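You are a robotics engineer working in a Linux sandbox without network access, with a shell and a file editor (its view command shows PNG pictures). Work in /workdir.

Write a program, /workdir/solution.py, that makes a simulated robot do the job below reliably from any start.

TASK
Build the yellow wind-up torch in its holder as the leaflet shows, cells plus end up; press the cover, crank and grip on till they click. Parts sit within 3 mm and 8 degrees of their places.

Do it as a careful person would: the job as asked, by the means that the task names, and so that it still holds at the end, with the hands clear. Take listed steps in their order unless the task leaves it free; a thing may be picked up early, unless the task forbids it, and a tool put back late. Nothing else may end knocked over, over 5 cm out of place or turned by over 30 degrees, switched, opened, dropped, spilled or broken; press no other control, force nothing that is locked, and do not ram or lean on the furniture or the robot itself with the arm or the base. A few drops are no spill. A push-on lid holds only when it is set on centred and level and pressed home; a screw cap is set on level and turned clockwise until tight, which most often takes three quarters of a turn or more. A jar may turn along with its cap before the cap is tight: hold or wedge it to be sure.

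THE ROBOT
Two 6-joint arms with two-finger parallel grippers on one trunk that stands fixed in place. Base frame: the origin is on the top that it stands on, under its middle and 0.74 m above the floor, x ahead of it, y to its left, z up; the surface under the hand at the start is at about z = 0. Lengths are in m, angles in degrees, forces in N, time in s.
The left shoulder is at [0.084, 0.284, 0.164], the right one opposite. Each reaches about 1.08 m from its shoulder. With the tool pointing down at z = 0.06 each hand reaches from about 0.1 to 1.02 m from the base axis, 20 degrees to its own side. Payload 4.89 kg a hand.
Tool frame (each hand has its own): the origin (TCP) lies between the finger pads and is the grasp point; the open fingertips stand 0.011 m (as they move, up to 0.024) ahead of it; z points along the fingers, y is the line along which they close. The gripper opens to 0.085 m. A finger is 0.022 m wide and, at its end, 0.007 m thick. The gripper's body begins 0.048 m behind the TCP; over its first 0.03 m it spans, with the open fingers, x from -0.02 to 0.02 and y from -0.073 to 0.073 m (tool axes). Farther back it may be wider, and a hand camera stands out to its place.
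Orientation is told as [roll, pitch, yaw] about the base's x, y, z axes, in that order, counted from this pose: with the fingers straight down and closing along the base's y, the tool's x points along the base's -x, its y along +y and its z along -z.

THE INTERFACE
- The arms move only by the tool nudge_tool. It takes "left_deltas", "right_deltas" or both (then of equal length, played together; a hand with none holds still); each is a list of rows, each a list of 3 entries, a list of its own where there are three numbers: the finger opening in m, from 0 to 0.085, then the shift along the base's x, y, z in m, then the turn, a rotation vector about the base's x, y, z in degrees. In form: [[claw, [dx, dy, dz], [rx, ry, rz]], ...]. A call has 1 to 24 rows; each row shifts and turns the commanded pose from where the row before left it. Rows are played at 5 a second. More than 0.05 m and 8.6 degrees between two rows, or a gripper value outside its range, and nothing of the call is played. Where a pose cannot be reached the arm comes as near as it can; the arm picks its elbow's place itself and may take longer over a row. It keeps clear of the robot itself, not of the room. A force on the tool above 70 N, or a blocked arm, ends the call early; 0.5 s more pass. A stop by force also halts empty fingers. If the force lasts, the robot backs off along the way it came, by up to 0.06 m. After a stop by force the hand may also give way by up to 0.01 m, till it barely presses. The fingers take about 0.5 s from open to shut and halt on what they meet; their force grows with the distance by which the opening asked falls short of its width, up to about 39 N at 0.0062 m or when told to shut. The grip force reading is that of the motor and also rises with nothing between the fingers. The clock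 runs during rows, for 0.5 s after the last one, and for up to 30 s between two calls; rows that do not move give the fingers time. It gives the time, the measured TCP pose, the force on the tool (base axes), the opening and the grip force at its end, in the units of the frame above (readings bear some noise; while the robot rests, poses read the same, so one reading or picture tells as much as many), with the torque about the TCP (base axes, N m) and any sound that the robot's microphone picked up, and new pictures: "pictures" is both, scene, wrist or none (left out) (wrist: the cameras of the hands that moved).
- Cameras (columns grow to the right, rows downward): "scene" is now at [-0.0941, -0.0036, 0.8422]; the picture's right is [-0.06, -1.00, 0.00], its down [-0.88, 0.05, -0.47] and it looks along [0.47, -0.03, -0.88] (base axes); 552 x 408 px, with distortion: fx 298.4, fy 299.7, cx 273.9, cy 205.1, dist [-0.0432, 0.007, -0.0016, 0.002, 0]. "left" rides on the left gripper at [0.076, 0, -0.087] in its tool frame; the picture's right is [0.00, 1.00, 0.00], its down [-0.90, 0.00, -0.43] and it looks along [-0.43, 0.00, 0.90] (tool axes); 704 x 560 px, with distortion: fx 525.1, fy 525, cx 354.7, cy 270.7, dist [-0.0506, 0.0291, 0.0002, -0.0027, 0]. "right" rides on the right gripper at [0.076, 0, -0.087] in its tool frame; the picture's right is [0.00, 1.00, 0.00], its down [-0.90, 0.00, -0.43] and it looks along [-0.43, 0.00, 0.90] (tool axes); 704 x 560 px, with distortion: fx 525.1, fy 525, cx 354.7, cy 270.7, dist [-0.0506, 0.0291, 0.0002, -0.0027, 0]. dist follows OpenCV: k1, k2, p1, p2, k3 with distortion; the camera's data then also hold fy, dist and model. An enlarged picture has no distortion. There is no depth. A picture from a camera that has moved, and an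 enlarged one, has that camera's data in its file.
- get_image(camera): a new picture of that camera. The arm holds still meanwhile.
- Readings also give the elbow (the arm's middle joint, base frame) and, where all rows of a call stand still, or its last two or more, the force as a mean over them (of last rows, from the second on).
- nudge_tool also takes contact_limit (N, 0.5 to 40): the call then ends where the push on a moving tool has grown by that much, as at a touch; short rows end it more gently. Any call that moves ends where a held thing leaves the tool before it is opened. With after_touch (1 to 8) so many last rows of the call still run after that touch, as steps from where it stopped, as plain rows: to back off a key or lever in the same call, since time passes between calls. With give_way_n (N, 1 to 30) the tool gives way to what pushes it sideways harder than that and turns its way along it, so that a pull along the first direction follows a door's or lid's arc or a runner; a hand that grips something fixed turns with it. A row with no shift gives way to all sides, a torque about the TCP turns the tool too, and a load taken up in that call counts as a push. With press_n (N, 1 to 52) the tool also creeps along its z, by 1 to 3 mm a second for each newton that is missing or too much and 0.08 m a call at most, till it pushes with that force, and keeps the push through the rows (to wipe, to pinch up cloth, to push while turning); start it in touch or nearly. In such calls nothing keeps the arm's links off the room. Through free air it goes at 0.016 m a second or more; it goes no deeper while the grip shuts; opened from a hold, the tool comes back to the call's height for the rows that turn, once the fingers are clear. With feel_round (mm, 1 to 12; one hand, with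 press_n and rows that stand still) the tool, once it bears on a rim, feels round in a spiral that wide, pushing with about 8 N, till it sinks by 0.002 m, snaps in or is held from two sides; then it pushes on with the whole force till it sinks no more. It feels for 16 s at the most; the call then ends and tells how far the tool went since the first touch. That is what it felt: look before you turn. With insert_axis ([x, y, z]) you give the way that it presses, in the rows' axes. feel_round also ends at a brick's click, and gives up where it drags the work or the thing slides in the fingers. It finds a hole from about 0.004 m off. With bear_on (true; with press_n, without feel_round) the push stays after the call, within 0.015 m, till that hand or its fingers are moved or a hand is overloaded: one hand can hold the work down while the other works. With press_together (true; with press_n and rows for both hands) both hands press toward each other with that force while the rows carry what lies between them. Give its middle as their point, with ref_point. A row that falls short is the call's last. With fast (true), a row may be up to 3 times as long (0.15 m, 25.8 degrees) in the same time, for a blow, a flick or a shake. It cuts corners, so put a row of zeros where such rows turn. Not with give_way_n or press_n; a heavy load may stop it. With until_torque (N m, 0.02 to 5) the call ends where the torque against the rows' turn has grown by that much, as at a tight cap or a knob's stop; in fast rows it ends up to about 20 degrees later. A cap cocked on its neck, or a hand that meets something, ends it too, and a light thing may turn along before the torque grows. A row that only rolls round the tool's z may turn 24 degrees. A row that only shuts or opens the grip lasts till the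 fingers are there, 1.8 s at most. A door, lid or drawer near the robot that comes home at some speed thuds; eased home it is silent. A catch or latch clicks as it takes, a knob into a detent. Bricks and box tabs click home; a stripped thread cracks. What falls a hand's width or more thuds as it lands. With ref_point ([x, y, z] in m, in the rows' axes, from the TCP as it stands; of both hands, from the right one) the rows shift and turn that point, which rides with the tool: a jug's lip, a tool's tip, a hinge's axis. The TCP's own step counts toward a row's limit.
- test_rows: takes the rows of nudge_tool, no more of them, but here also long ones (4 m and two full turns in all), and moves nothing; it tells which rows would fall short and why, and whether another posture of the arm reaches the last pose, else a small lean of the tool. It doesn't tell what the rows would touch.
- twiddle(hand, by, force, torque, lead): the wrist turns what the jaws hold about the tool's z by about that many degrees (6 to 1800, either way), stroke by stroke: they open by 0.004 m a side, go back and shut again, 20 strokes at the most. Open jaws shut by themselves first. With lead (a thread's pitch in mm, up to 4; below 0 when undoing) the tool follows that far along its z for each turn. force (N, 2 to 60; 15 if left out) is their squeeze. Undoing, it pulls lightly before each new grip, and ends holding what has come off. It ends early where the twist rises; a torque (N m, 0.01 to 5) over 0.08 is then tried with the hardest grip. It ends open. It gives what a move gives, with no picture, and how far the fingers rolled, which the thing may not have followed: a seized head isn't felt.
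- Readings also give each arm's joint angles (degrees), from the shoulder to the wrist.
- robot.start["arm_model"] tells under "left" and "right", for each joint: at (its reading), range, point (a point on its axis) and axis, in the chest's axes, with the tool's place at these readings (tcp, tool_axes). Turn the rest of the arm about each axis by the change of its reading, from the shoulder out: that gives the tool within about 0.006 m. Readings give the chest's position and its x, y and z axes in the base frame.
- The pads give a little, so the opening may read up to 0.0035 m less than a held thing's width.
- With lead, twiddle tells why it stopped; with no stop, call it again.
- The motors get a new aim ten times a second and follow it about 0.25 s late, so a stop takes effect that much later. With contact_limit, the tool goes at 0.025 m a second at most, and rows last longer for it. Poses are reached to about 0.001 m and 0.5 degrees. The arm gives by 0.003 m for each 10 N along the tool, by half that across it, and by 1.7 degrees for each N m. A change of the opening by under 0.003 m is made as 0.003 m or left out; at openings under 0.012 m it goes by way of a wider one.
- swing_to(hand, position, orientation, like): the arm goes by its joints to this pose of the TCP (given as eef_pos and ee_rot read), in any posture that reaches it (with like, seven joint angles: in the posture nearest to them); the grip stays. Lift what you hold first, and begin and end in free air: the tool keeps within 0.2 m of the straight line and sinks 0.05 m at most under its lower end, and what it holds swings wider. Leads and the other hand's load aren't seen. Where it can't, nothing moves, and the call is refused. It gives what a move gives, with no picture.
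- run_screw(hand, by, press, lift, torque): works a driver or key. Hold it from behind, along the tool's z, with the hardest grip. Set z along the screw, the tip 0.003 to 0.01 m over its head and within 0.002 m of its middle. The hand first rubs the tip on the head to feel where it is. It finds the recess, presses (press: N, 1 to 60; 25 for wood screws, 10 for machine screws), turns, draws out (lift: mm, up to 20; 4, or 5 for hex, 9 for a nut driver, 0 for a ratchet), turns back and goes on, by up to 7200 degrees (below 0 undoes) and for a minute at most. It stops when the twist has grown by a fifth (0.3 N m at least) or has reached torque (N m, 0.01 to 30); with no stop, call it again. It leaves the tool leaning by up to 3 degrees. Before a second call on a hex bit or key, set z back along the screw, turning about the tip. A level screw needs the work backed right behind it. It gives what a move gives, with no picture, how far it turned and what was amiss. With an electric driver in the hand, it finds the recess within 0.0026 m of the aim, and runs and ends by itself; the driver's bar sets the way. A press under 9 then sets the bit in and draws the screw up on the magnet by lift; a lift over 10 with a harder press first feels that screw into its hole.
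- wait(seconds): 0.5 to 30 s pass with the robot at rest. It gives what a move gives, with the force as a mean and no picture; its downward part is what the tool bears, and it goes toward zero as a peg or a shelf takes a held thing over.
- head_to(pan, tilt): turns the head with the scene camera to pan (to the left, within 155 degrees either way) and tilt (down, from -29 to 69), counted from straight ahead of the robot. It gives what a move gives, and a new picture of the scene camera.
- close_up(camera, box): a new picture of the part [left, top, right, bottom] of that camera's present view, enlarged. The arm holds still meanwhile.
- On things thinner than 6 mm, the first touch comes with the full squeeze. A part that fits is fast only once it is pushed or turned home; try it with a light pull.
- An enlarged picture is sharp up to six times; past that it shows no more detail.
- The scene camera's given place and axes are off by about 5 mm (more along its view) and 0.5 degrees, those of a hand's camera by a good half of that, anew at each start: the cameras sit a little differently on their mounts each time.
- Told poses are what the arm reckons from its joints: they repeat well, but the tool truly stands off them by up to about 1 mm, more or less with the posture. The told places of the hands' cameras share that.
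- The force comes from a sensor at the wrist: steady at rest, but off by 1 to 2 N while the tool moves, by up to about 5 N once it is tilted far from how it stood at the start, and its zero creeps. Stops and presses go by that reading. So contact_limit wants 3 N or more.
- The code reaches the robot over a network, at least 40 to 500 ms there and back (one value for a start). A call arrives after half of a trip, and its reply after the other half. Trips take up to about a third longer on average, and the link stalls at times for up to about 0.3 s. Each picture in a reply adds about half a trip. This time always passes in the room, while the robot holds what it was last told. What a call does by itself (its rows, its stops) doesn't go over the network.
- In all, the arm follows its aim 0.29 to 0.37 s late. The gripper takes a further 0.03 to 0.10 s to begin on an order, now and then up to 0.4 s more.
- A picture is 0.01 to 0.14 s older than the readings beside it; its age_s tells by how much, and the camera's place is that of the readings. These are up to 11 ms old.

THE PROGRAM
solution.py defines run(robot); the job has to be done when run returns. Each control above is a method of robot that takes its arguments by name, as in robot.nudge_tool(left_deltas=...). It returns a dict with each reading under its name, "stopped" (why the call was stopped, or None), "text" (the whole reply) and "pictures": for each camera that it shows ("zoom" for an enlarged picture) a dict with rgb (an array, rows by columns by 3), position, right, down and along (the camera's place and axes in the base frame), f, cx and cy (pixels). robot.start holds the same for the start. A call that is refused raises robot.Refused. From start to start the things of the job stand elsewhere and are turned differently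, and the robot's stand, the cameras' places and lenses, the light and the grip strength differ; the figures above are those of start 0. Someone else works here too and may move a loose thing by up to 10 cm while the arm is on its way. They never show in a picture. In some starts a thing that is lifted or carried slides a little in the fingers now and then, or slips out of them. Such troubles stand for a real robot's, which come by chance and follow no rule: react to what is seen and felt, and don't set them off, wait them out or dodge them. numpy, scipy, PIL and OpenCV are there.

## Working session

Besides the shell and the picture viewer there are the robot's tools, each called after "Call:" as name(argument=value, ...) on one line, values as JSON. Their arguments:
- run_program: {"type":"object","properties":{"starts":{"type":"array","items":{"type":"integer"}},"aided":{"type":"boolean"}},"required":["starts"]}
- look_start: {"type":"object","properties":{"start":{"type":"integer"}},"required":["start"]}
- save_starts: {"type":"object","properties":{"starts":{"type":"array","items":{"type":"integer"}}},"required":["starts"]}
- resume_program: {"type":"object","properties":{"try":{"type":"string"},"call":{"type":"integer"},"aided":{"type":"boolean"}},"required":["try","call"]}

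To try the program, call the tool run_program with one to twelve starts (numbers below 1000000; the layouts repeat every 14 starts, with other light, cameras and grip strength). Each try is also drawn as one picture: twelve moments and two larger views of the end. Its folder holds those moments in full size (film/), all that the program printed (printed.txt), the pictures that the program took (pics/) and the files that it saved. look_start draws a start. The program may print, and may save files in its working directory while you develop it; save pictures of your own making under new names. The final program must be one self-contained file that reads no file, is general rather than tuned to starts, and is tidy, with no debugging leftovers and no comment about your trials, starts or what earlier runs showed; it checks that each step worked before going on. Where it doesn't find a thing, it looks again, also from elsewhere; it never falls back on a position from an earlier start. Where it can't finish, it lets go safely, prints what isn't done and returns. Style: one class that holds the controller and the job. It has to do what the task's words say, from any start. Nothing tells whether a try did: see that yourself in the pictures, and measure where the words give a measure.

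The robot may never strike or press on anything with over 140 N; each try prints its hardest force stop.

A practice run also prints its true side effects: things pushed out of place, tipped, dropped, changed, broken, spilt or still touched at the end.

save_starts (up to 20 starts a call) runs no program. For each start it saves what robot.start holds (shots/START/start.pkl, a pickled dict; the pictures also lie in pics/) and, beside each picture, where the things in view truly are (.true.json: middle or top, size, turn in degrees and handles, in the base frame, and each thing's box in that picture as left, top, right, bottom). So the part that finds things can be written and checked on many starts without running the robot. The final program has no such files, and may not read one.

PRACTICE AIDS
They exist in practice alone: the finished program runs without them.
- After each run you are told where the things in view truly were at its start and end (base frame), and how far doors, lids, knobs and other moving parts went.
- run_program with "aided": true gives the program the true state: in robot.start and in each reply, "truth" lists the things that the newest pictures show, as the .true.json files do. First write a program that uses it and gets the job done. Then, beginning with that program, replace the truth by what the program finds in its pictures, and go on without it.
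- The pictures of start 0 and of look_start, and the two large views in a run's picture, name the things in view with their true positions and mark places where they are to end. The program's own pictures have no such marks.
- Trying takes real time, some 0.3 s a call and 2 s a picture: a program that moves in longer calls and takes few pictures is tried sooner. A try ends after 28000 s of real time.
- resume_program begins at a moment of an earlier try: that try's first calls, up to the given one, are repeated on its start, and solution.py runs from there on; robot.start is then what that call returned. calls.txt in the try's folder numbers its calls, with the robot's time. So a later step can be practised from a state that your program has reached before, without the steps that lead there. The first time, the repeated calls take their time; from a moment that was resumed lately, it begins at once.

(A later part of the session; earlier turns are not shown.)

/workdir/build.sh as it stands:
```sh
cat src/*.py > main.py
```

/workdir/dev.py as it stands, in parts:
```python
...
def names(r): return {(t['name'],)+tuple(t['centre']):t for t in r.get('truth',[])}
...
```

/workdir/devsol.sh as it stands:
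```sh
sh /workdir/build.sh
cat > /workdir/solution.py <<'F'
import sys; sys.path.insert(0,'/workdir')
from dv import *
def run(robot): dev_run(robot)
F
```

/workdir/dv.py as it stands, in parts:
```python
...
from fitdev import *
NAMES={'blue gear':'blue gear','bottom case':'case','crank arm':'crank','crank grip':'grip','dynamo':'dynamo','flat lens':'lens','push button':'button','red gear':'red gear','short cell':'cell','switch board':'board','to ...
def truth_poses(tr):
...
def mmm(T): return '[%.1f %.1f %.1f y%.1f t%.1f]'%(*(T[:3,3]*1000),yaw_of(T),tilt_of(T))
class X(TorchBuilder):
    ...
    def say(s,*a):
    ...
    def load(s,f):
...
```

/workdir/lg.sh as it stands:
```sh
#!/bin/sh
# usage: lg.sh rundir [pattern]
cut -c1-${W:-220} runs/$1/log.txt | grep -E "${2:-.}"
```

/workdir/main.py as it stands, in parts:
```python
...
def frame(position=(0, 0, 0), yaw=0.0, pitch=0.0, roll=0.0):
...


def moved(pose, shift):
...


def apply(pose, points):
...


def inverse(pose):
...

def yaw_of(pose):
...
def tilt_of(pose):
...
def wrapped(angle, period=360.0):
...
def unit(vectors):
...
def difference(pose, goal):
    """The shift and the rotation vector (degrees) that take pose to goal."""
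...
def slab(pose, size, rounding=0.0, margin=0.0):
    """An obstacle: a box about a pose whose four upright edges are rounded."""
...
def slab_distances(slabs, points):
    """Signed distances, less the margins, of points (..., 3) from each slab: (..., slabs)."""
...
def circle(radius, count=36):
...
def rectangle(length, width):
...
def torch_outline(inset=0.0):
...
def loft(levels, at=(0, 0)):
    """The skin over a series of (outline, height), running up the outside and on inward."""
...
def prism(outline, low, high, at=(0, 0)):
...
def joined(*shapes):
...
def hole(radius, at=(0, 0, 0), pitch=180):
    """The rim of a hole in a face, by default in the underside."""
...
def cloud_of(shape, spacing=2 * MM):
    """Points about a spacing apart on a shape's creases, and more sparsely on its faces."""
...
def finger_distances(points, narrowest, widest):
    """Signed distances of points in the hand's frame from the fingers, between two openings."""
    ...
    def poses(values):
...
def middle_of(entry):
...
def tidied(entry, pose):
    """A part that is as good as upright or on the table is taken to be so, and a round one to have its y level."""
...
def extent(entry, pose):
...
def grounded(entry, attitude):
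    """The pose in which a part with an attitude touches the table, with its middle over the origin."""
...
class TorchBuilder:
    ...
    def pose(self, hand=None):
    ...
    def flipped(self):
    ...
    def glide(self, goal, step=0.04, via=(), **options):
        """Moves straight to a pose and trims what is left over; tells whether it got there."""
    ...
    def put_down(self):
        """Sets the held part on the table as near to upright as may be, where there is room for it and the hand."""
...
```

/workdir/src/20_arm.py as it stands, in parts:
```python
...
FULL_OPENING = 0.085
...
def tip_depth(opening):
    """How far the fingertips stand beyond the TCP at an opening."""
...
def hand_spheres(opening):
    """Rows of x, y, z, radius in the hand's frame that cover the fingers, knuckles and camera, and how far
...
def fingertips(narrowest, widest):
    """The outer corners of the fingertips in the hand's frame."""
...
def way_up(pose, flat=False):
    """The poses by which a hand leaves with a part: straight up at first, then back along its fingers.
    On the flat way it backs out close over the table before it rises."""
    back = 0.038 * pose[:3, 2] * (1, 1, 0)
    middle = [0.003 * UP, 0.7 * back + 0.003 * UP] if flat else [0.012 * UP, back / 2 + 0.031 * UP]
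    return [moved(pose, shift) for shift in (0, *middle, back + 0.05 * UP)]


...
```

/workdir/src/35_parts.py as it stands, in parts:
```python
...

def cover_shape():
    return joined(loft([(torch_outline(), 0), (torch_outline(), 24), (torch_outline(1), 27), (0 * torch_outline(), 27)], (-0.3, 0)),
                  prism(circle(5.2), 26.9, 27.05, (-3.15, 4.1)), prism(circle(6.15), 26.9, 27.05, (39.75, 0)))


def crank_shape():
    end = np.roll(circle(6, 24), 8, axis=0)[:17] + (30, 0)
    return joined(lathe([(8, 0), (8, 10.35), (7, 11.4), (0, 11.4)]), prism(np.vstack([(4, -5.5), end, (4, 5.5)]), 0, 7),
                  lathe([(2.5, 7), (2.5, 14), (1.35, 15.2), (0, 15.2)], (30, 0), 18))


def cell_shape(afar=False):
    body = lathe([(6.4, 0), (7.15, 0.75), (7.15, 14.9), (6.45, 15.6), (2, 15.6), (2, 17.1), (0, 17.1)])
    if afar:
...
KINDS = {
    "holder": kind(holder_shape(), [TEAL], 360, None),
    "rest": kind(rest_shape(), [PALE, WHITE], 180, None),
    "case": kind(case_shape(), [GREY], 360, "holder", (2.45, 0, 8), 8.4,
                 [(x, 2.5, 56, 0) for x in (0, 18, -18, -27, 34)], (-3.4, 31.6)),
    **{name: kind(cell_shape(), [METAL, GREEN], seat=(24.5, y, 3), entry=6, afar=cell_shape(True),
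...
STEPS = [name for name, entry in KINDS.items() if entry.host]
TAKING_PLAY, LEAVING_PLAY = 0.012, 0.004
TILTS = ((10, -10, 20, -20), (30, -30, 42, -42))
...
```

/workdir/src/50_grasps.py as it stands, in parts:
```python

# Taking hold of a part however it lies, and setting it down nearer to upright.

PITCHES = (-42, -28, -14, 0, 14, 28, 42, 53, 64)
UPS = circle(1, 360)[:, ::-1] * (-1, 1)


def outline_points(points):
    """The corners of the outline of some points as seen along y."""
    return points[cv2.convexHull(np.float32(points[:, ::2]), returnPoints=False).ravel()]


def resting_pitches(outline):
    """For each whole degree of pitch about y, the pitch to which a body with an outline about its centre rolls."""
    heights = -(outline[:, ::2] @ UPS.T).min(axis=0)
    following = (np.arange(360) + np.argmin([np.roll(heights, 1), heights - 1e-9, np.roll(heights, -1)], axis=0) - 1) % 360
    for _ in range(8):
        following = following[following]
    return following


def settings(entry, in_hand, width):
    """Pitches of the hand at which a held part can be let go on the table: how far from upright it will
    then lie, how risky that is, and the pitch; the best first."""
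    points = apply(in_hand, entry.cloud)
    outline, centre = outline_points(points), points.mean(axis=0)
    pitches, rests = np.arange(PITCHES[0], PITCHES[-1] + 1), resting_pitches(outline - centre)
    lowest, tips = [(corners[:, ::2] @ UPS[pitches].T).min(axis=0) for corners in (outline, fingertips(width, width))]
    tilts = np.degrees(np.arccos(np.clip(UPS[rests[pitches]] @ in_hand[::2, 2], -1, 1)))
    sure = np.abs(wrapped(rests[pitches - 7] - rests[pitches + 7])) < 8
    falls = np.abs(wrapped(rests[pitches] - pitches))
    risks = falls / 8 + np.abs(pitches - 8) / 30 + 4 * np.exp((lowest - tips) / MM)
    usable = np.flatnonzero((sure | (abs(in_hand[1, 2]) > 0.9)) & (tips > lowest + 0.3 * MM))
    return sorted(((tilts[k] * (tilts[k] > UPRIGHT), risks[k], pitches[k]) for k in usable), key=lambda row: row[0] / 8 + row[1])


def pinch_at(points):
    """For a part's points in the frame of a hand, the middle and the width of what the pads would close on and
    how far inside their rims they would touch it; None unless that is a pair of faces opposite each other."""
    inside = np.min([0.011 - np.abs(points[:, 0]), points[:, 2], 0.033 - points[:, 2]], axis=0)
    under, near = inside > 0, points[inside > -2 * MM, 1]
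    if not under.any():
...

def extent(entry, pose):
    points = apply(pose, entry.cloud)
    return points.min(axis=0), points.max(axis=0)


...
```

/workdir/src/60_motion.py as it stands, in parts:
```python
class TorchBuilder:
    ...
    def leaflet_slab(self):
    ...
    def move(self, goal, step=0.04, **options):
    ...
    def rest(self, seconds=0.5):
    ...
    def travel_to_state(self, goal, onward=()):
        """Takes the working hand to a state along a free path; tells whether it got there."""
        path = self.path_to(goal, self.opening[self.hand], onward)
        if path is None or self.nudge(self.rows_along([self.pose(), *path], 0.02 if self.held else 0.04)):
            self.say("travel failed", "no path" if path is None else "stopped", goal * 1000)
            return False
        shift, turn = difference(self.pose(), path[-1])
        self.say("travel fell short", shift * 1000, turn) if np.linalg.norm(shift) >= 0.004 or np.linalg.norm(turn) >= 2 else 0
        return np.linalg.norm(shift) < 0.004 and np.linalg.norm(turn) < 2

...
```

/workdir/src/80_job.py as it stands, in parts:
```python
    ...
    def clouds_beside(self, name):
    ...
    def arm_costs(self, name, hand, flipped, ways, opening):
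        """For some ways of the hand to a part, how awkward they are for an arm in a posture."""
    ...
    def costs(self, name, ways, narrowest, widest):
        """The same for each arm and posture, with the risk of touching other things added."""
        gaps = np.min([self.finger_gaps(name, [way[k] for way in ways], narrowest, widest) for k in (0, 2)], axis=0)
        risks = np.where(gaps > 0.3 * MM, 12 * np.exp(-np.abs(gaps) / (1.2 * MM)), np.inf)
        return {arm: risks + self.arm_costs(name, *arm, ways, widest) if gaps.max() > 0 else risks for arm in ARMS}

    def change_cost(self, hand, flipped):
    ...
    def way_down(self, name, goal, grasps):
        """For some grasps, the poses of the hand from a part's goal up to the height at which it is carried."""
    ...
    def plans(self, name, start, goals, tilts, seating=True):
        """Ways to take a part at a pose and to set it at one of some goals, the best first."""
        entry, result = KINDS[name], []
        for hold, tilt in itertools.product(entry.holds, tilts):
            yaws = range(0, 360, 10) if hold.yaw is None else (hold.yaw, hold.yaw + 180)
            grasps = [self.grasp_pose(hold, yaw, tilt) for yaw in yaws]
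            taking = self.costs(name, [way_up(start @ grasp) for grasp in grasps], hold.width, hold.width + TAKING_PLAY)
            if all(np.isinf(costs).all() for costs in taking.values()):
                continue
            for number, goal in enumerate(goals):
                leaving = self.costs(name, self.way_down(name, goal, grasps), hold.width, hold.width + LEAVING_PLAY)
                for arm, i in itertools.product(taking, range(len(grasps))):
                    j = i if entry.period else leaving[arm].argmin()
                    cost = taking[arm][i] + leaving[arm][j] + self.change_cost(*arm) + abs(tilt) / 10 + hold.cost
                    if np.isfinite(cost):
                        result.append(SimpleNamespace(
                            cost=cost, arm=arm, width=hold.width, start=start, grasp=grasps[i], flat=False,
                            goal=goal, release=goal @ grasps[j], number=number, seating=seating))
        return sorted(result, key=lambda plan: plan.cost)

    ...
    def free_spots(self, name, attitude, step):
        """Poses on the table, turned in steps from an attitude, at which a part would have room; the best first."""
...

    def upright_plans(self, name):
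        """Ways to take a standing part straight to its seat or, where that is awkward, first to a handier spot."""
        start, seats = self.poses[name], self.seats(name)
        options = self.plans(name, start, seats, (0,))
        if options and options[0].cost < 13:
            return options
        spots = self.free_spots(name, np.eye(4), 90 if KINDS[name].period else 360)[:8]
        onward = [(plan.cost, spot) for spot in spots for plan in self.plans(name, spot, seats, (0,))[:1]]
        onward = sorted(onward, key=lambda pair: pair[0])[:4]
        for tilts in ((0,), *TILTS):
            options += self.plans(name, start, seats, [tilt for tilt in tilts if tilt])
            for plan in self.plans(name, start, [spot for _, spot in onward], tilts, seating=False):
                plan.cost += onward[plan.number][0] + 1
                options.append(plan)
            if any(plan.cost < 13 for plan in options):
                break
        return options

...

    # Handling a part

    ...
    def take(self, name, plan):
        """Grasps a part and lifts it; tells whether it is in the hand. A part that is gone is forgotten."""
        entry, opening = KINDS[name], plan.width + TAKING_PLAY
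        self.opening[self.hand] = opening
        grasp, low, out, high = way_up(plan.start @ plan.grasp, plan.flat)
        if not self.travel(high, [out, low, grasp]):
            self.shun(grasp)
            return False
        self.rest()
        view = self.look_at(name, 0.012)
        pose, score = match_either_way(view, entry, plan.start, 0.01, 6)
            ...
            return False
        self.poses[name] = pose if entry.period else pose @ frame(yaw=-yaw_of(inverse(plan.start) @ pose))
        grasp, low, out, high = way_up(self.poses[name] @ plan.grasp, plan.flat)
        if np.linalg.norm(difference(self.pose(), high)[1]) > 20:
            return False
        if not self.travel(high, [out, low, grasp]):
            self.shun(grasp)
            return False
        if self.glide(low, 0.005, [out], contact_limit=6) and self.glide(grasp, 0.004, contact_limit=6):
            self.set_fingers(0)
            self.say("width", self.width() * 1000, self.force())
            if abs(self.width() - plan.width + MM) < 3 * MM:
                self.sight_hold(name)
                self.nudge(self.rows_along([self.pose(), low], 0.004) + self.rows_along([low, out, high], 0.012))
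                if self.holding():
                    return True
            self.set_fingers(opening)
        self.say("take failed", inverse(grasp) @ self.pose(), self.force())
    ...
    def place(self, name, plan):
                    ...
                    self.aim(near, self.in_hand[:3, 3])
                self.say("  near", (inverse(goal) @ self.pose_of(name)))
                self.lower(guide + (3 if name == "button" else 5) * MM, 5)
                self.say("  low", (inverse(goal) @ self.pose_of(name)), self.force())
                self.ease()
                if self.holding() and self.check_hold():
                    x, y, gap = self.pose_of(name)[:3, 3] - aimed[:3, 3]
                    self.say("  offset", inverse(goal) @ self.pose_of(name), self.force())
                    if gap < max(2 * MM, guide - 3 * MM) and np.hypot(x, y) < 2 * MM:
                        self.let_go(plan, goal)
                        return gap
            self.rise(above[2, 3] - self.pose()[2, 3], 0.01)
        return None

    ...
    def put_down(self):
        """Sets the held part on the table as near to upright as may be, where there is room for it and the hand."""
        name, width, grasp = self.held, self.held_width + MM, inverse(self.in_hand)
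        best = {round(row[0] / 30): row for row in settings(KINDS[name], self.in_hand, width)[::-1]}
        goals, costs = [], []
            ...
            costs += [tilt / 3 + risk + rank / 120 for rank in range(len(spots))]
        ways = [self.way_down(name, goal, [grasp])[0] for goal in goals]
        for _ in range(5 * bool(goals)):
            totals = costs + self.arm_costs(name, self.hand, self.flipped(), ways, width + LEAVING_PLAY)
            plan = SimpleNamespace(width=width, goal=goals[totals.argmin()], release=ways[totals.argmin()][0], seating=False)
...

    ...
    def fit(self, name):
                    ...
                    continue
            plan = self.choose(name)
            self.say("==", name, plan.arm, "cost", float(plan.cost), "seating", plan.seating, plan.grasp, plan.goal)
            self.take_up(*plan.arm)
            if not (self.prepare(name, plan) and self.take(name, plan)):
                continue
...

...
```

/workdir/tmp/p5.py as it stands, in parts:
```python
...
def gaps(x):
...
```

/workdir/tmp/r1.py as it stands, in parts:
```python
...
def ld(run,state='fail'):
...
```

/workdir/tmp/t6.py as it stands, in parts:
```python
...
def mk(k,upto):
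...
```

View /workdir/tmp/m.png

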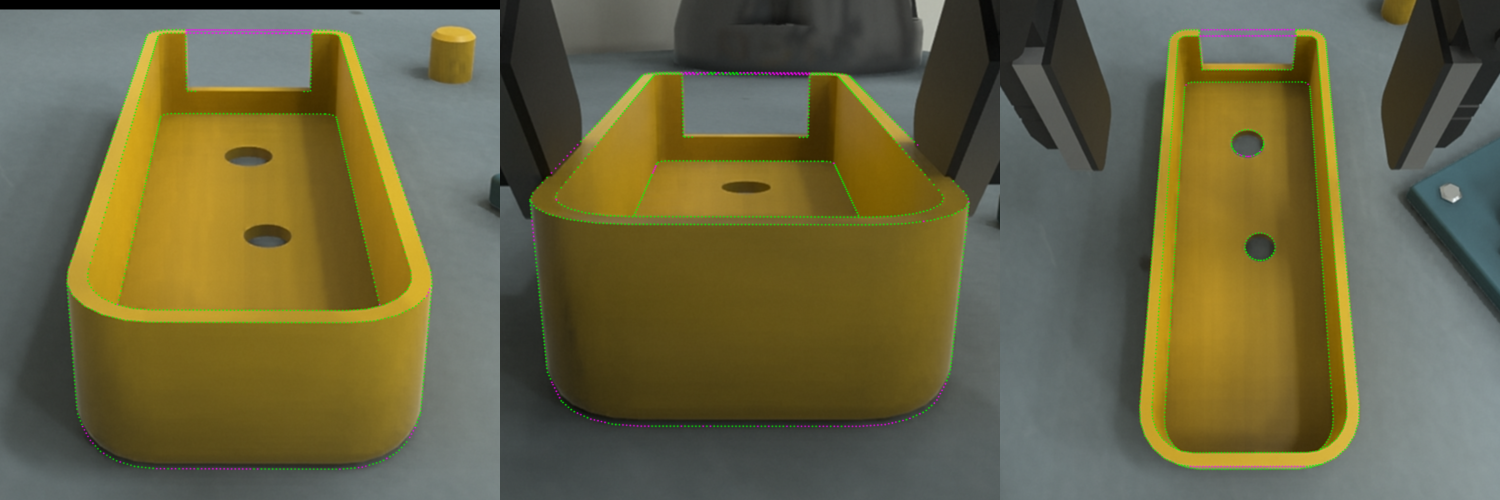

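```bash
cd /workdir && cp -r src tmp/src_031 && python - <<'E'
import re
def sub(f,a,b):
    s=open(f).read(); assert s.count(a)==1,(f,a,s.count(a)); open(f,'w').write(s.replace(a,b))
s=open('src/35_parts.py').read()
a=s.index('def cover_shape'); b=s.index('def crank_shape')
s=s[:a]+'''def cover_shape():
    outer, inner, holes = torch_outline(), torch_outline(3), ((5.2, -3.15, 4.1), (6.15, 39.75, 0))
    shell = loft([(0 * inner, 24.1), (inner, 24.1), (inner, 0), (outer, 0), (outer, 24), (torch_outline(1), 27), (0 * outer, 27)],
                 (-0.3, 0))
    window = prism(rectangle(3, 35.1)[::-1], 0, 17.2, (70.7, 0))
    edges = np.concatenate([shell.edges, window.edges])
    across = (edges[:, :2, 0].min(axis=1) > 0.069) & (edges[:, :2, 2].max(axis=1) == 0) & (np.ptp(edges[:, :2, 1], axis=1) > 0.03)
    return joined(SimpleNamespace(edges=edges[~across], triangles=shell.triangles),
                  *(prism(circle(radius), 26.9, 27.05, at) for radius, *at in holes),
                  *(hole(radius, (*at, 24.1)) for radius, *at in holes))


'''+s[b:]
s=s.replace("TAKING_PLAY, LEAVING_PLAY = 0.012, 0.004","TAKING_PLAY, TIGHT_PLAY, LEAVING_PLAY = 0.012, 0.005, 0.004")
open('src/35_parts.py','w').write(s)

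s=open('src/50_grasps.py').read()
tail=s[s.index('def extent'):]
open('src/50_grasps.py','w').write('''
# Taking hold of a part however it lies, and setting it down nearer to upright.

PITCHES = np.arange(-90, 91, 3)
UPS = circle(1, 360)[:, ::-1] * (-1, 1)
BODY = np.vstack([hand_spheres(0.04)[:3, :4], (0, 0, 0.1, 0.042), (0, 0, 0.26, 0.046)])
BODY_DEPTHS = (BODY[:, 3:] + 0.005 - BODY[:, :3:2] @ UPS[PITCHES].T).max(axis=0)


def resting_pitches(outline):
    """For each whole degree of pitch about y, the pitch to which a body with an outline about its centre rolls."""
    heights = -(outline @ UPS.T).min(axis=0)
    following = (np.arange(360) + np.argmin([np.roll(heights, 1), heights - 1e-9, np.roll(heights, -1)], axis=0) - 1) % 360
    for _ in range(8):
        following = following[following]
    return following


def settings(entry, in_hand, width):
    """For each pitch of the hand at which a held part may be let go on the table: how far from upright it will
    then lie, how risky that is, and how far above the table it has to be let go."""
    points = apply(in_hand, entry.cloud)[:, ::2]
    outline = points[cv2.convexHull(np.float32(points), returnPoints=False).ravel()]
    rests = resting_pitches(outline - points.mean(axis=0))
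    tilts = np.degrees(np.arccos(np.clip(UPS[rests] @ in_hand[::2, 2], -1, 1)))
    tilts = np.mean([(tilts * (tilts > UPRIGHT))[PITCHES + error] for error in (-8, -4, 0, 4, 8)], axis=0)
    lowest, tips = [(corners @ UPS[PITCHES].T).min(axis=0) for corners in (outline, fingertips(width, width)[:, ::2])]
    falls = lowest - np.minimum(tips, -BODY_DEPTHS)
    risks = np.abs(wrapped(rests[PITCHES] - PITCHES)) / 8 + np.abs(PITCHES - 8) / 30 + 3 * np.logaddexp(0, falls / MM + 1)
    return tilts, risks, falls.clip(0)


def pinch_at(points):
    """For a part's points in the frame of a hand, the middle and the width of what the pads would close on and
    how far inside their rims they would touch it; None unless that is a pair of faces opposite each other."""
    inside = np.min([0.011 - np.abs(points[:, 0]), points[:, 2], 0.033 - points[:, 2]], axis=0)
    under, near = inside > 0, points[inside > -2 * MM, 1]
    if not under.any() or points[:, 2].max() > 0.03:
        return None
    ends = points[under, 1].min(), points[under, 1].max()
    faces = [under & (np.abs(points[:, 1] - end) < 0.4 * MM) for end in ends]
    patch = (np.minimum(*(points[face, ::2].max(axis=0) for face in faces))
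             - np.maximum(*(points[face, ::2].min(axis=0) for face in faces)))
    depth = min(inside[face].mean() for face in faces)
    if not 4 * MM < np.ptp(ends) > np.ptp(near) - 1.2 * MM or patch.min() < 0 or patch.max() < 2.2 * MM or depth < 0.6 * MM:
        return None
    return np.mean(ends), np.ptp(ends), min(depth, patch.max() / 2)


def pinches(entry, pose, others, random, count):
    """Poses of the hand, drawn by chance, that pinch a part in any attitude among the points of other things;
    each with the width held, how firmly, and the fingers' gap from those things."""
    points = apply(pose, cloud_of(entry.rough, MM * (1 + entry.large)))
    others = others[(cKDTree(points).query(others, distance_upper_bound=0.04)[0] < 1) & (others[:, 2] > points[:, 2].min() - 0.01)]
    steps = 4 if entry.period else 24
    axes = np.vstack([np.column_stack([circle(1, steps), np.zeros(steps)]), UP, -UP]) @ pose[:3, :3].T
    axes = axes[(np.abs(axes[:, 2]) < 0.8) & (np.ptp(points @ axes.T, axis=0) < FULL_OPENING - TAKING_PLAY)]
    chances = np.exp(-10 * axes[:, 2] ** 2)
    for axis in random.choice(axes, count, p=chances / chances.sum()) if len(axes) else ():
        hand, level = np.eye(4), unit(np.cross(axis, UP))
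        hand[:3, :3] = np.column_stack([level, axis, np.cross(level, axis)])
        hand = hand @ frame(pitch=random.choice([random.uniform(-48, 66), random.normal(0, 5)], p=(0.85, 0.15)))
        local, around = points @ hand[:3, :3], others @ hand[:3, :3]
        spot = (random.choice(local) + random.uniform((-0.012, 0, -0.016), (0.012, 0, 0))) * (1, 0, 1)
        for _ in range(4):
            found = pinch_at(local - spot)
            if not found:
                break
            middle, width, depth = found
            centre = spot + (0, middle, tip_depth(width))
            floor = apply(hand, fingertips(width, width + TIGHT_PLAY) + centre)[:, 2].min()
            gap = finger_distances(around - centre, width, width + TIGHT_PLAY).min(initial=floor + MM)
            lack = max(0.6 * MM - gap, 0.8 * MM - floor)
            if lack <= 0:
                yield hand @ frame(centre), width, depth, gap
                break
            spot[2] += lack / hand[2, 2] + random.uniform(0, 1.5 * MM)


def touch_risks(gaps):
    return np.where(gaps > 0.3 * MM, 12 * np.exp(-np.abs(gaps) / (1.2 * MM)), np.inf)


'''+tail)

sub('src/20_arm.py','''    back = 0.038 * pose[:3, 2] * (1, 1, 0)
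    middle = [0.003 * UP, 0.7 * back + 0.003 * UP] if flat else [0.012 * UP, back / 2 + 0.031 * UP]
    return [moved(pose, shift) for shift in (0, *middle, back + 0.05 * UP)]''','''    up = unit(UP - pose[2, 1] * pose[:3, 1])
    back = 0.038 * (pose[:3, 2] - pose[:3, 2] @ up * up)
    middle = [0.003 * up, 0.7 * back + 0.003 * up] if flat else [0.012 * up, back / 2 + 0.031 * up]
    return [moved(pose, shift) for shift in (0, *middle, back + 0.05 * up / up[2])]''')
sub('src/20_arm.py','''leaves with a part: straight up at first,''','''leaves with a part: upward along its pads at first,''')

f='src/80_job.py'
sub(f,'''        risks = np.where(gaps > 0.3 * MM, 12 * np.exp(-np.abs(gaps) / (1.2 * MM)), np.inf)
        return {arm: risks + self.arm_costs(name, *arm, ways, widest) if gaps.max() > 0 else risks for arm in ARMS}''',
'''        risks = touch_risks(gaps)
        return {arm: risks + self.arm_costs(name, *arm, ways, widest) if gaps.max() > 0 else risks for arm in ARMS}''')
sub(f,"grasp=grasps[i], flat=False,","grasp=grasps[i], flat=False, play=TAKING_PLAY,")
s=open(f).read()
a=s.index('    def upright_plans'); b=s.index('    # Handling a part')
s=s[:a]+'''    def scattered_spots(self, name, step, count):
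        """The best few spots, well apart, at which a part could stand."""
        spots = {}
        for spot in self.free_spots(name, np.eye(4), step):
            spots.setdefault((round(spot[0, 3] / 0.1), round(spot[1, 3] / 0.12), round(yaw_of(spot))), spot)
        return list(spots.values())[:count]

    def upright_plans(self, name):
        """Ways to take a standing part straight to its seat or, where that is awkward, first to a handier spot."""
        start, seats = self.poses[name], self.seats(name)
        options = self.plans(name, start, seats, (0,))
        if options and options[0].cost < 13:
            return options
        spots, onward = self.scattered_spots(name, *((90, 20) if KINDS[name].period else (360, 8))), []
        for tilts in ((0,), *TILTS):
            options += self.plans(name, start, seats, [tilt for tilt in tilts if tilt])
            if any(plan.cost < 11 for plan in options):
                break
            if not any(cost < 11 for cost, _ in onward):
                onward += [(plan.cost, spot) for spot in spots for plan in self.plans(name, spot, seats, tilts[-2:])[:1]]
                onward = sorted(onward, key=lambda pair: pair[0])[:8]
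            for plan in self.plans(name, start, [spot for _, spot in onward], tilts, seating=False):
                plan.cost += onward[plan.number][0] + 1
                options.append(plan)
            if any(plan.cost < 13 for plan in options):
                break
        return options

    def release_costs(self, name, arms):
        """For some arms and each pitch of the hand, how awkward it is to let go of a part somewhere in the open."""
        places = [apply(spot, middle_of(KINDS[name])) * (1, 1, 0) for spot in self.scattered_spots(name, 90, 24)]
        places = np.unique(np.round([*places, (0.28, 0, 0)], 2), axis=0)
        ways = [[frame(place + height * UP, yaw, pitch) for height in np.array([0, 0.05]) + max(depth + 0.004, 0.025)]
                for pitch, depth in zip(PITCHES[::3], BODY_DEPTHS[::3]) for place in places for yaw in range(0, 360, 45)]
        costs = {arm: self.arm_costs(name, *arm, ways, 0.04).reshape(len(PITCHES[::3]), -1).min(axis=1) for arm in arms}
        return {arm: np.interp(PITCHES, PITCHES[::3], costs[arm].clip(0, 60)) for arm in arms}

    def rescue_plans(self, name, count):
        """Ways to pinch a part however it lies, so as to put it down in the open and nearer to upright."""
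        entry, start, options, result = KINDS[name], self.poses[name], {}, []
        points, others, leaving = apply(start, entry.cloud), self.clouds_beside(name), self.release_costs(name, ARMS)
        crowded = cKDTree(others).query(points)[0].min() < 0.012
        for hand, width, depth, gap in pinches(entry, start, others, self.random, count):
            tilts, risks, _ = settings(entry, inverse(hand) @ start, width)
            lever = abs(apply(inverse(hand), points.mean(axis=0))[0])
            costs = 16 + tilts / (9 if crowded else 3) + risks + lever / 0.01 + 10 * MM / depth + tilt_of(hand) / 20
            costs = {arm: (costs + leaving[arm]).min() + self.change_cost(*arm) for arm in ARMS}
            option = min(costs.values()) + touch_risks(gap), costs, hand, width
            heading = tuple(np.rint(6 * hand[:3, 1:3]).ravel())
            options[heading] = min(options.get(heading, option), option, key=lambda option: option[0])
        for least, costs, hand, width in sorted(options.values(), key=lambda option: option[0]):
            if any(plan.cost < least for plan in result):
                break
            for flat, play in itertools.product((False, True)[:1 + (tilt_of(hand) > 35)], (TAKING_PLAY, TIGHT_PLAY)):
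                way, opening = way_up(hand, flat), width + play
                if min(finger_distances(apply(inverse(pose), points), opening, opening).min() for pose in way) > play / 5:
                    result += [SimpleNamespace(cost=costs[arm] + extra + flat + 3 * (play == TIGHT_PLAY), arm=arm, width=width,
                                               play=play, flat=flat, start=start, grasp=inverse(start) @ hand, goal=None, seating=False)
                               for arm, (extra,) in self.costs(name, [way], width, opening).items() if np.isfinite(extra)]
        return result

    def choose(self, name):
        options = self.upright_plans(name) if tilt_of(self.poses[name]) < UPRIGHT else []
        for count, good in ((3000, 28), (12000, 45)):
            if not any(plan.cost < good for plan in options):
                options += self.rescue_plans(name, count)
        return min(options, key=lambda plan: plan.cost, default=None)

'''+s[b:]
a=s.index('        best = {round(row[0] / 30)'); b=s.index('        ways = [self.way_down(name, goal, [grasp])[0] for goal in goals]')
s=s[:a]+'''        arm = self.hand, self.flipped()
        tilts, risks, falls = settings(KINDS[name], self.in_hand, width)
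        order = np.argsort(tilts / 3 + risks + self.release_costs(name, [arm])[arm])
        goals, costs = [], []
        for k in {(round(tilts[k] / 30), PITCHES[k] // 12): k for k in order[20::-1]}.values():
            attitude = frame(pitch=PITCHES[k]) @ self.in_hand
            spots = self.free_spots(name, attitude if tilt_of(attitude) > 3 else frame(yaw=yaw_of(attitude)), 30)[:900:3]
            goals += [moved(spot, falls[k] * UP) for spot in spots]
            costs += [tilts[k] / 3 + risks[k] + rank / 100 for rank in range(len(spots))]
'''+s[b:]
s=s.replace("self.arm_costs(name, self.hand, self.flipped(), ways, width + LEAVING_PLAY)","self.arm_costs(name, *arm, ways, width + LEAVING_PLAY)")
open(f,'w').write(s)
sub(f,"entry, opening = KINDS[name], plan.width + TAKING_PLAY","entry, opening = KINDS[name], plan.width + plan.play")
sub(f,'''        if self.glide(low, 0.005, [out], contact_limit=6) and self.glide(grasp, 0.004, contact_limit=6):
''','''        if self.glide(low, 0.005, [out], contact_limit=6):
            self.glide(grasp, 0.004, contact_limit=6)
        if np.linalg.norm(difference(self.pose(), grasp)[0]) < 2.5 * MM:
''')
sub(f,'''                    if gap < max(2 * MM, guide - 3 * MM) and np.hypot(x, y) < 2 * MM:''','''                    if gap < max(2 * MM, guide - 3 * MM) and np.hypot(x, y) < 2 * MM or gap < 6 * MM and not plan.seating:''')
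sub(f,'''            plan = self.choose(name)
''','''            plan = self.choose(name)
            if plan is None:
                raise RuntimeError(f"no arm can get at the {name}")
''')
E
sh devsol.sh
cat > tmp/r2.py <<'E'
import sys; sys.path.insert(0,'/workdir')
from dv import *
sys.path.insert(0,'/workdir/tmp')
from r1 import ld
def d(p): return f"{p.arm[0][0]}{'B' if p.arm[1] else ''} c{p.cost:.1f} w{p.width*1000:.0f}+{p.play*1000:.0f} hand{mmm(p.start@p.grasp)} flat={int(p.flat)} "+('SEAT' if p.seating else '>'+(mmm(p.goal) if p.goal is not None else 'RESCUE'))
def outcome(b,name,p):
    E=KINDS[name]; tilts,risks,falls=settings(E,inverse(p.grasp),p.width); k=np.argmin(tilts/3+risks+b.release_costs(name,[p.arm])[p.arm])
    loc=apply(inverse(p.grasp),cloud_of(E.rough,MM*(1+E.large)))+(0,0,tip_depth(p.width)); f=pinch_at(loc)
    return f'depth {f[2]*1000 if f else 0:.1f} -> pitch {PITCHES[k]} tilt {tilts[k]:.0f} risk {risks[k]:.1f} fall {falls[k]*1000:.1f}'
def show(b,name,tag=''):
    t=time.time(); p=b.choose(name)
    print(tag,name,mmm(b.poses[name]),'%.0fs'%(time.time()-t),'NONE' if p is None else d(p)+('' if p.goal is not None else ' '+outcome(b,name,p)),flush=True)
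    return p
if __name__=='__main__':
  for run,P in (('031_start70',None),('031_start74',None),('031_start76',None),('031_start79',None),('031_start82',None),('031_start80',frame((.256,0,.004),130,0,0)@frame(pitch=90))):
    b=ld(run); name=[n for n in STEPS if n not in b.built][0]; b.shunned=[]
    if P is not None: b.poses[name]=P
    show(b,name,run)
  b=ld('031_start77','case'); b.poses['case']=frame((.25,-.16,0),180); show(b,'case','77')
  b=ld('031_start73'); b.poses['cover']=frame((.29,0,.027),-90,0,180); b.shunned=[]; show(b,'cover','73')
E
python tmp/r2.py
```

```text
031_start70 case [220.0 67.9 9.0 y-80.1 t18.2] 4s r c25.4 w56+12 hand[229.2 59.9 32.2 y100.1 t18.2] flat=0 >RESCUE depth 3.4 -> pitch 0 tilt 0 risk 0.4 fall 0.0
031_start74 cell 2 [148.9 -37.0 18.5 y27.5 t90.5] 19s r c45.6 w17+5 hand[142.6 -43.8 43.9 y117.8 t28.4] flat=0 >RESCUE depth 1.2 -> pitch 9 tilt 90 risk 0.2 fall 0.0
031_start76 cell 3 [162.7 23.8 21.5 y16.1 t103.9] 18s rB c60.1 w16+5 hand[151.3 10.2 48.4 y118.2 t43.6] flat=0 >RESCUE depth 0.6 -> pitch 12 tilt 90 risk 0.3 fall 0.0
031_start79 cover [130.0 -28.3 18.9 y-107.3 t26.1] 11s r c27.6 w56+12 hand[132.9 28.3 54.1 y53.6 t41.9] flat=0 >RESCUE depth 4.0 -> pitch 42 tilt 0 risk 1.3 fall 0.0
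031_start82 board [110.5 -22.1 11.0 y23.1 t103.3] 6s l c41.8 w22+12 hand[110.6 -39.4 35.3 y-5.6 t18.6] flat=0 >RESCUE depth 1.1 -> pitch 33 tilt 90 risk 1.2 fall 0.0
031_start80 board [256.0 0.0 4.0 y130.0 t90.0] 6s l c37.7 w33+5 hand[241.8 16.9 26.3 y-50.0 t28.3] flat=0 >RESCUE depth 1.4 -> pitch 54 tilt 0 risk 2.9 fall 0.0
77 case [250.0 -160.0 0.0 y180.0 t0.0] 13s r c15.6 w56+12 hand[231.9 -160.0 24.5 y180.0 t20.0] flat=0 SEAT
73 cover [290.0 0.0 27.0 y-90.0 t180.0] 8s r c34.3 w56+12 hand[290.0 -50.2 35.2 y90.0 t45.7] flat=0 >RESCUE depth 4.0 -> pitch 90 tilt 0 risk 8.2 fall 0.0
```

```bash
cd /workdir && W=200 ./lg.sh 031_start77 '.' | awk '$1>=63 && $1<=230' | grep -vE 'slide|places|room' | cut -c1-190 | head -40; cat par.sh
```

```text
63 pads 0.72 [-1.4 2.1 1.5 y-0.1 t0.1]
63   1 calibrate holder score 0.58 [134.3 9.6 -0.5 y89.9 t0.1]
63   2 calibrate holder score 0.68 [134.4 9.7 -0.4 y89.9 t0.2]
63   3 calibrate holder score 0.75 [134.2 9.7 0.2 y89.9 t0.1]
63   4 calibrate holder score 0.70 [134.3 9.7 0.2 y89.8 t0.0]
63   5 calibrate holder score 0.81 [134.2 9.3 -0.1 y89.9 t0.2]
63 mount [-2.3 0.6 1.8 y-0.0 t0.2] holder [134.3 9.6 0.0 y89.9 t0.0]
63   6 stock MISSING [] cover [33.1 147.9 0.0 y70.2 t0.0] case [24.9 -251.5 0.0 y77.8 t0.0] rest [265.5 70.3 -0.0 y54.4 t0.0] board [254.4 54.3 4.0 y54.3 t0.0] lens [277.5 86.9 4.0 y54.7 t0.
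63 == case ('right', False) cost 13.31 seating True [18.1 0.0 24.5 y0.0 t20.0] [134.3 12.0 8.0 y89.9 t0.0]
96   7 sight_host holder score 0.77 [134.3 9.5 0.0 y90.0 t0.0]
96   host alone [-0.0 -0.0 0.0 y0.0 t0.0] 0.77
107   8 take case score 0.19 [20.1 -241.9 0.0 y79.1 t0.0]
122   9 close views 3 case [  24.87 -251.52    8.  ]
122   10 fits_near case score 0.31 [34.3 -167.8 0.9 y79.1 t0.3]
122   11 fits_near case score 0.23 [43.4 -136.3 0.8 y-106.1 t3.2]
122   12 fits_near case score 0.19 [34.9 -108.7 7.8 y90.1 t6.7]
122   13 fits_near case score 0.23 [-17.7 -157.5 0.9 y79.1 t0.4]
122   14 fits_near case score 0.75 [31.2 -183.5 0.5 y79.1 t0.3]
122 found case [31.2 -183.5 0.0 y79.1 t0.0] guided None
122 == case ('right', False) cost 18.77 seating True [33.9 0.0 23.6 y0.0 t10.0] [134.3 11.9 8.0 y90.0 t0.0]
169   15 sight_host holder score 0.76 [134.6 9.4 0.0 y89.9 t0.0]
169   host alone [-0.0 -0.0 0.0 y0.0 t0.0] 0.77
194 travel fell short [-1.09  2.3  -3.73] [ 0.15  0.27 -0.07]
194 == case ('right', False) cost 24.39 seating False [19.6 0.0 23.6 y180.0 t0.0] None
211   16 take case score 0.77 [31.0 -184.0 -0.0 y79.1 t0.0]
223 width 55.9 [-1.  -0.3  0.2]
223   17 sight_hold case score 0.70 [30.6 -183.9 0.0 y79.2 t0.0]
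223   in hand [19.2 -0.0 -23.7 y180.0 t0.1] bias [0.1 0.0 0.2 y-0.0 t0.1]
226 put down case [250.0 -160.0 0.0 y180.0 t0.0] [230.8 -159.9 23.7 y0.0 t0.1] 0.48
# par.sh script args: runs part 0 and 1 in parallel
s=$1; shift
OMP_NUM_THREADS=1 python $s 0 "$@" > tmp/o0.txt 2>&1 & OMP_NUM_THREADS=1 python $s 1 "$@" > tmp/o1.txt 2>&1; wait; cat tmp/o0.txt tmp/o1.txt
```

```bash
cd /workdir && python - <<'E'
def sub(f,a,b):
    s=open(f).read(); assert s.count(a)==1,(f,a,s.count(a)); open(f,'w').write(s.replace(a,b))
sub('src/60_motion.py','''        shift, turn = difference(self.pose(), path[-1])
        self.say("travel fell short"''','''        if 0.004 < np.linalg.norm(difference(self.pose(), path[-1])[0]) < 0.015:
            self.say("travel made up", difference(self.pose(), path[-1])[0] * 1000)
            self.rest()
            self.move(path[-1], contact_limit=6)
        shift, turn = difference(self.pose(), path[-1])
        self.say("travel fell short"''')
E
sh devsol.sh
cat > tmp/r3.py <<'E'
import sys; sys.path.insert(0,'/workdir'); sys.path.insert(0,'/workdir/tmp')
from dv import *
from t6 import mk
from r2 import d
from scipy.optimize import minimize
def rest3(E,T,rng):
    from scipy.spatial import ConvexHull
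    P=E.cloud[ConvexHull(E.cloud).vertices]-E.cloud.mean(0); u=T[2,:3].copy()
    h=lambda u:-(P@u.T).min(0)
    for step in (.08,)*60+(.02,)*30+(.004,)*20:
        c=unit(u+step*unit(rng.normal(size=(40,3)))); k=h(c).argmin()
        if h(c)[k]<h(u)-1e-7: u=c[k]
    R=Rotation.align_vectors([UP],[T[:3,:3]@u])[0].as_matrix(); Q=np.eye(4); Q[:3,:3]=R@T[:3,:3]
    return tidied(E,moved(grounded(E,Q),apply(T,middle_of(E))*(1,1,0)))
def loop(b,name,tag,rng):
    E=KINDS[name]; t=time.time(); L=[mmm(b.poses[name])]; b.say=lambda *a:None; ok='LOOP'
    for r in range(6):
        p=b.choose(name)
        if p is None: ok='NONE'; break
        L.append(f"{p.arm[0][0]}{'B'*p.arm[1]}{p.cost:.0f}/w{p.width*1000:.0f}/t{tilt_of(p.start@p.grasp):.0f}")
        b.hand=p.arm[0]; b.flipped=lambda p=p:p.arm[1]
        if p.seating: ok='ok'; break
        if p.goal is not None: b.poses[name]=p.goal; L.append('restage'); continue
        b.held,b.held_width,b.in_hand=name,p.width,inverse(p.grasp); got=[]
        def place(n,q): got.append(q); b.held=None; b.poses[name]=q.goal; return 0
        b.place=place
        try: b.put_down()
        except Exception as e: ok='ERR '+repr(e)[:60]; break
        q=got[0]; b.poses[name]=rest3(E,q.goal,rng); L.append(f'rel t{tilt_of(q.release):.0f}/{tilt_of(q.goal):.0f} fall{extent(E,q.goal)[0][2]*1000:.0f}>{tilt_of(b.poses[name]):.0f}')
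    print(ok,tag,name,'%.0fs'%(time.time()-t),' '.join(L),flush=True)
if __name__=='__main__':
  part=int(sys.argv[1]); names=[n for n in STEPS if n not in('cell 2','cell 3','blue gear')]
  for i in range(int(sys.argv[2])+part,int(sys.argv[3]),2):
    rng=np.random.default_rng(i); name=names[i//2%len(names)]; k=int(rng.integers(14)); b=mk(k,name); E=KINDS[name]; O=cKDTree(b.clouds_beside(name))
    for _ in range(500):
        T=frame((rng.uniform(0,.36),rng.uniform(-.3,.3),0)); T[:3,:3]=Rotation.random(random_state=rng.integers(1<<30)).as_matrix(); T=rest3(E,T,rng); P=apply(T,E.cloud)
        if O.query(P[::5])[0].min()>.002 and slab_distances([*MAST,*FEET,b.leaflet_slab(),slab(b.poses['holder']@frame((0,-.42,0)),(2,.4,1)),slab(b.poses['holder'],(.2,.096,1))],P[::5]).min()>0 and (tilt_of(T)>5 or i%5==0): break
    b.poses[name]=T; loop(b,name,f'{i}/L{k}',rng)
E
time sh par.sh tmp/r3.py 0 24
```

```text
ok 0/L11 case 33s [130.1 -275.9 26.7 y15.8 t154.6] l37/w56/t26 rel t87/86 fall0>90 l24/w56/t3 rel t69/18 fall0>0 l3/w56/t0
ok 2/L11 cell 1 15s [107.0 188.7 7.1 y152.0 t89.9] r28/w14/t3 rel t63/24 fall0>0 r5/w14/t0
ok 4/L10 dynamo 15s [184.1 286.0 12.1 y90.5 t90.0] r28/w24/t0 rel t54/36 fall-0>0 r1/w8/t0
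ok 6/L6 white gear 16s [48.9 -181.3 12.4 y-153.1 t137.9] l32/w30/t19 rel t57/62 fall0>0 l5/w10/t0
ok 8/L10 red gear 20s [355.8 -107.4 16.7 y-165.6 t124.2] r42/w36/t35 rel t45/58 fall0>0 r0/w12/t0
ok 10/L10 board 17s [78.3 198.8 4.0 y-179.5 t90.0] r33/w33/t47 rel t39/4 fall-0>0 r7/w8/t0
ok 12/L8 button 13s [44.0 260.7 5.0 y139.0 t90.0] r31/w10/t33 rel t36/21 fall-0>0 r1/w10/t0
ok 14/L2 lens 17s [136.1 127.4 2.8 y169.1 t90.0] l31/w38/t29 rel t61/0 fall0>0 l1/w38/t0
ok 16/L7 reflector 47s [159.8 -243.0 7.5 y-109.2 t90.0] rB53/w26/t6 rel t6/90 fall-0>90 rB26/w36/t21 rel t57/12 fall0>0 lB8/w36/t0
LOOP 18/L12 cover 172s [181.8 121.3 28.0 y139.8 t90.0] l31/w27/t3 rel t3/90 fall0>90 l49/w27/t2 rel t3/90 fall-0>90 l49/w27/t1 rel t0/90 fall-0>90 l49/w27/t0 rel t0/90 fall0>90 l49/w27/t1 rel t0/90 fall-0>90 l49/w27/t0 rel t0/90 fall0>90
ok 20/L12 crank 24s [164.2 -226.3 12.1 y143.5 t173.9] r36/w12/t44 rel t69/60 fall0>0 r2/w16/t0
ok 22/L10 grip 35s [326.5 -95.1 15.5 y78.8 t180.0] l57/w14/t7 rel t54/119 fall0>90 l27/w14/t4 rel t57/29 fall0>0 l1/w14/t0
ok 1/L6 case 20s [283.5 202.0 26.7 y-168.4 t154.7] l38/w56/t30 rel t90/75 fall0>0 l3/w56/t0
ok 3/L11 cell 1 15s [83.8 179.9 7.2 y27.9 t90.0] r29/w14/t3 rel t63/24 fall0>0 r5/w14/t0
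ok 5/L9 dynamo 16s [291.4 8.8 12.1 y97.1 t90.0] r27/w24/t6 rel t54/30 fall-0>0 r1/w8/t0
ok 7/L13 white gear 29s [325.5 164.7 12.4 y178.2 t137.9] l50/w30/t33 rel t48/66 fall0>0 l5/w10/t0
ok 9/L5 red gear 17s [88.1 92.0 16.7 y-124.6 t124.2] l32/w36/t13 rel t66/56 fall-0>0 l0/w12/t0
ok 11/L1 board 18s [255.8 102.5 4.0 y-135.0 t90.0] r33/w33/t40 rel t49/0 fall0>0 r7/w8/t0
ok 13/L12 button 14s [311.0 188.2 5.0 y64.4 t90.0] r31/w10/t1 rel t66/23 fall-0>0 r1/w10/t0
ok 15/L13 lens 20s [294.3 -93.3 2.8 y87.1 t90.0] r33/w38/t32 rel t58/0 fall0>0 l3/w38/t0
ok 17/L10 reflector 19s [293.5 211.7 7.4 y156.2 t90.0] r28/w36/t5 rel t66/19 fall-0>0 r6/w36/t0
ok 19/L8 cover 18s [171.9 -227.4 72.2 y-137.8 t90.0] l26/w56/t8 rel t69/13 fall-0>0 l1/w56/t0
ok 21/L4 crank 40s [217.3 129.0 11.8 y-116.1 t117.0] l36/w44/t6 rel t15/102 fall0>90 l29/w44/t4 rel t54/35 fall0>0 l4/w16/t0
ok 23/L0 grip 35s [233.8 -225.1 15.5 y112.1 t180.0] l57/w14/t7 rel t60/113 fall-0>90 l27/w14/t4 rel t63/23 fall0>0 l1/w14/t0
real	7m5.552s
user	9m57.208s
sys	1m17.369s
```

```bash
cd /workdir && python - <<'E'
def sub(f,a,b):
    s=open(f).read(); assert s.count(a)==1,(f,a,s.count(a)); open(f,'w').write(s.replace(a,b))
sub('src/50_grasps.py','''    tilts = np.mean([(tilts * (tilts > UPRIGHT))[PITCHES + error]''','''    tilts = tilts * (tilts > UPRIGHT) + 90 * entry.large * np.abs(UPS[rests] @ in_hand[::2, 1])
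    tilts = np.mean([tilts[PITCHES + error]''')
sub('src/50_grasps.py','''then lie, how risky that is, and how far above the table it has to be let go."""''','''then lie (a long part on its flank counts double), how risky that is, and from what height it has to fall."""''')
E
sh devsol.sh
cat > tmp/r4.py <<'E'
import sys; sys.path.insert(0,'/workdir'); sys.path.insert(0,'/workdir/tmp')
from r3 import *
from r1 import ld
C=[]
for run in sorted(glob.glob('/workdir/runs/%s_start*'%sys.argv[2])):
    if not os.path.exists(run+'/log.txt'): continue
    last=None; lost=False
    for l in open(run+'/log.txt'):
        w=l.split()
        if 'DROPPED' in l or 'LOST' in l: lost=True
        if 'close views' in l: st=int(w[1]); fits=[]
        if 'fits_near' in l: fits.append((float(l.split('score')[1].split()[0]),int(w[1])))
        if w[1]=='found' and lost:
            lost=False; C.append((run,st,max(fits)[1]))
for i,(run,st,n) in enumerate(C):
    if i%2!=int(sys.argv[1]): continue
    S=pickle.load(open(glob.glob(f'{run}/v/{st:03d}_*.set')[0],'rb')); F=pickle.load(open(glob.glob(f'{run}/v/{n:03d}_*.pkl')[0],'rb')); name=F['name']
    b=ld(os.path.basename(run),'case'); b.poses=S['poses']; b.built=S['built']; b.poses[name]=tidied(KINDS[name],F['pose']); b.shunned=[]
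    gap=cKDTree(b.clouds_beside(name)).query(apply(b.poses[name],KINDS[name].cloud))[0].min()
    if gap<.015: loop(b,name,f'{run[-2:]}:{n}',np.random.default_rng(i))
if sys.argv[1]=='0' and sys.argv[2]=='031':
    b=mk(12,'cover'); b.poses['cover']=frame((.18,.121,.028),50,0,90); loop(b,'cover','side',np.random.default_rng(0))
E
time sh par.sh tmp/r4.py 031
```

```text
ok 70:11 case 10s [220.0 67.9 9.0 y-80.1 t18.2] l24/w56/t18 rel t3/0 fall0>0 l2/w56/t0
ok 71:72 white gear 0s [92.0 83.3 0.0 y0.0 t0.0] l7/w10/t0
ok 73:11 case 0s [225.0 119.7 5.9 y-86.0 t11.5] r8/w56/t11
ok 73:45 cell 3 1s [119.6 62.5 8.1 y0.0 t0.0] l12/w14/t0
ok 75:17 cell 1 1s [233.7 -11.0 0.0 y0.0 t0.0] l7/w14/t0
ok 76:34 cell 3 43s [162.7 23.8 21.5 y16.1 t103.9] l48/w14/t16 rel t9/90 fall-0>90 l27/w14/t1 rel t63/26 fall0>0 l8/w14/t0
ok 77:178 board 18s [264.6 85.5 6.3 y-78.7 t83.9] l36/w34/t14 rel t63/9 fall0>0 l8/w8/t0
ok 78:20 cell 1 15s [119.2 116.8 6.8 y44.3 t77.9] r34/w14/t43 rel t27/9 fall0>0 r5/w14/t0
ok 78:154 crank 0s [138.5 -201.5 0.0 y-100.1 t0.0] l7/w5/t0
ok 79:149 button 4s [194.4 -89.7 8.3 y0.0 t0.0] r7/w10/t20
ok 80:31 cell 1 27s [12.3 134.2 7.1 y84.3 t89.1] l35/w17/t2 rel t3/90 fall0>90 l27/w14/t4 rel t63/23 fall-0>0 l5/w14/t0
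ok 80:94 white gear 11s [165.4 98.9 5.2 y88.9 t19.9] r23/w10/t21 rel t5/0 fall0>0 r5/w10/t0
ok 80:129 board 28s [244.0 -21.4 4.1 y120.7 t90.0] r36/w34/t6 rel t0/84 fall0>90 r36/w33/t36 rel t45/9 fall-0>0 r7/w8/t0
ok 82:11 case 0s [233.1 71.5 4.8 y-91.7 t9.4] r7/w56/t9
ok side cover 38s [180.0 121.0 28.0 y50.0 t90.0] l34/w27/t2 rel t87/90 fall0>90 l23/w56/t9 rel t69/12 fall-0>0 l0/w56/t0
ok 71:37 cell 2 26s [151.4 141.5 7.1 y-90.2 t89.2] l34/w17/t1 rel t6/90 fall-0>90 l28/w14/t6 rel t63/21 fall0>0 l5/w14/t0
ok 71:95 board 17s [74.8 -47.3 4.0 y-0.8 t88.5] l34/w33/t34 rel t45/10 fall0>0 l6/w8/t0
ok 71:152 grip 0s [212.1 -97.3 7.7 y0.0 t0.0] l3/w14/t0
ok 73:73 blue gear 0s [101.5 77.9 0.0 y0.0 t0.0] l4/w10/t0
ok 74:32 cell 2 26s [148.9 -37.0 18.5 y27.5 t90.5] rB45/w16/t59 rel t21/90 fall-0>90 l29/w14/t5 rel t63/22 fall0>0 l6/w14/t0
ok 75:106 lens 0s [90.6 -83.6 0.0 y147.1 t0.0] l5/w38/t0
ok 76:11 case 0s [210.9 87.7 8.5 y-88.5 t6.7] r4/w56/t7
ok 77:37 case 28s [250.5 -156.4 0.0 y-179.5 t0.0] r19/w56/t10 restage l13/w56/t30
ok 77:199 board 15s [213.1 -38.2 4.1 y-123.9 t89.5] rB38/w10/t35 rel t48/6 fall0>0 l10/w8/t0
ok 77:281 reflector 17s [153.9 152.8 7.5 y80.5 t89.4] r26/w36/t28 rel t54/7 fall-0>0 r8/w36/t0
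ok 78:131 lens 0s [98.5 -111.7 0.0 y82.8 t0.0] l4/w38/t0
ok 79:13 case 0s [182.8 20.9 14.1 y-94.9 t5.0] r4/w56/t5
ok 79:177 cover 20s [130.0 -28.3 18.9 y-107.3 t26.1] r28/w56/t37 rel t34/0 fall0>0 r0/w56/t0
ok 80:121 board 30s [106.2 -84.7 10.3 y144.5 t103.4] l42/w34/t32 rel t42/90 fall0>90 l32/w33/t35 rel t51/4 fall0>0 l6/w8/t0
ok 82:38 cell 3 15s [160.7 -17.9 11.5 y0.0 t0.0] r18/w14/t30
ok 82:83 board 28s [111.2 -76.7 4.6 y-154.0 t87.9] r39/w33/t6 rel t0/93 fall-0>90 r36/w34/t14 rel t66/10 fall-0>0 r7/w8/t0
real	3m43.481s
user	6m14.918s
sys	0m36.987s
```

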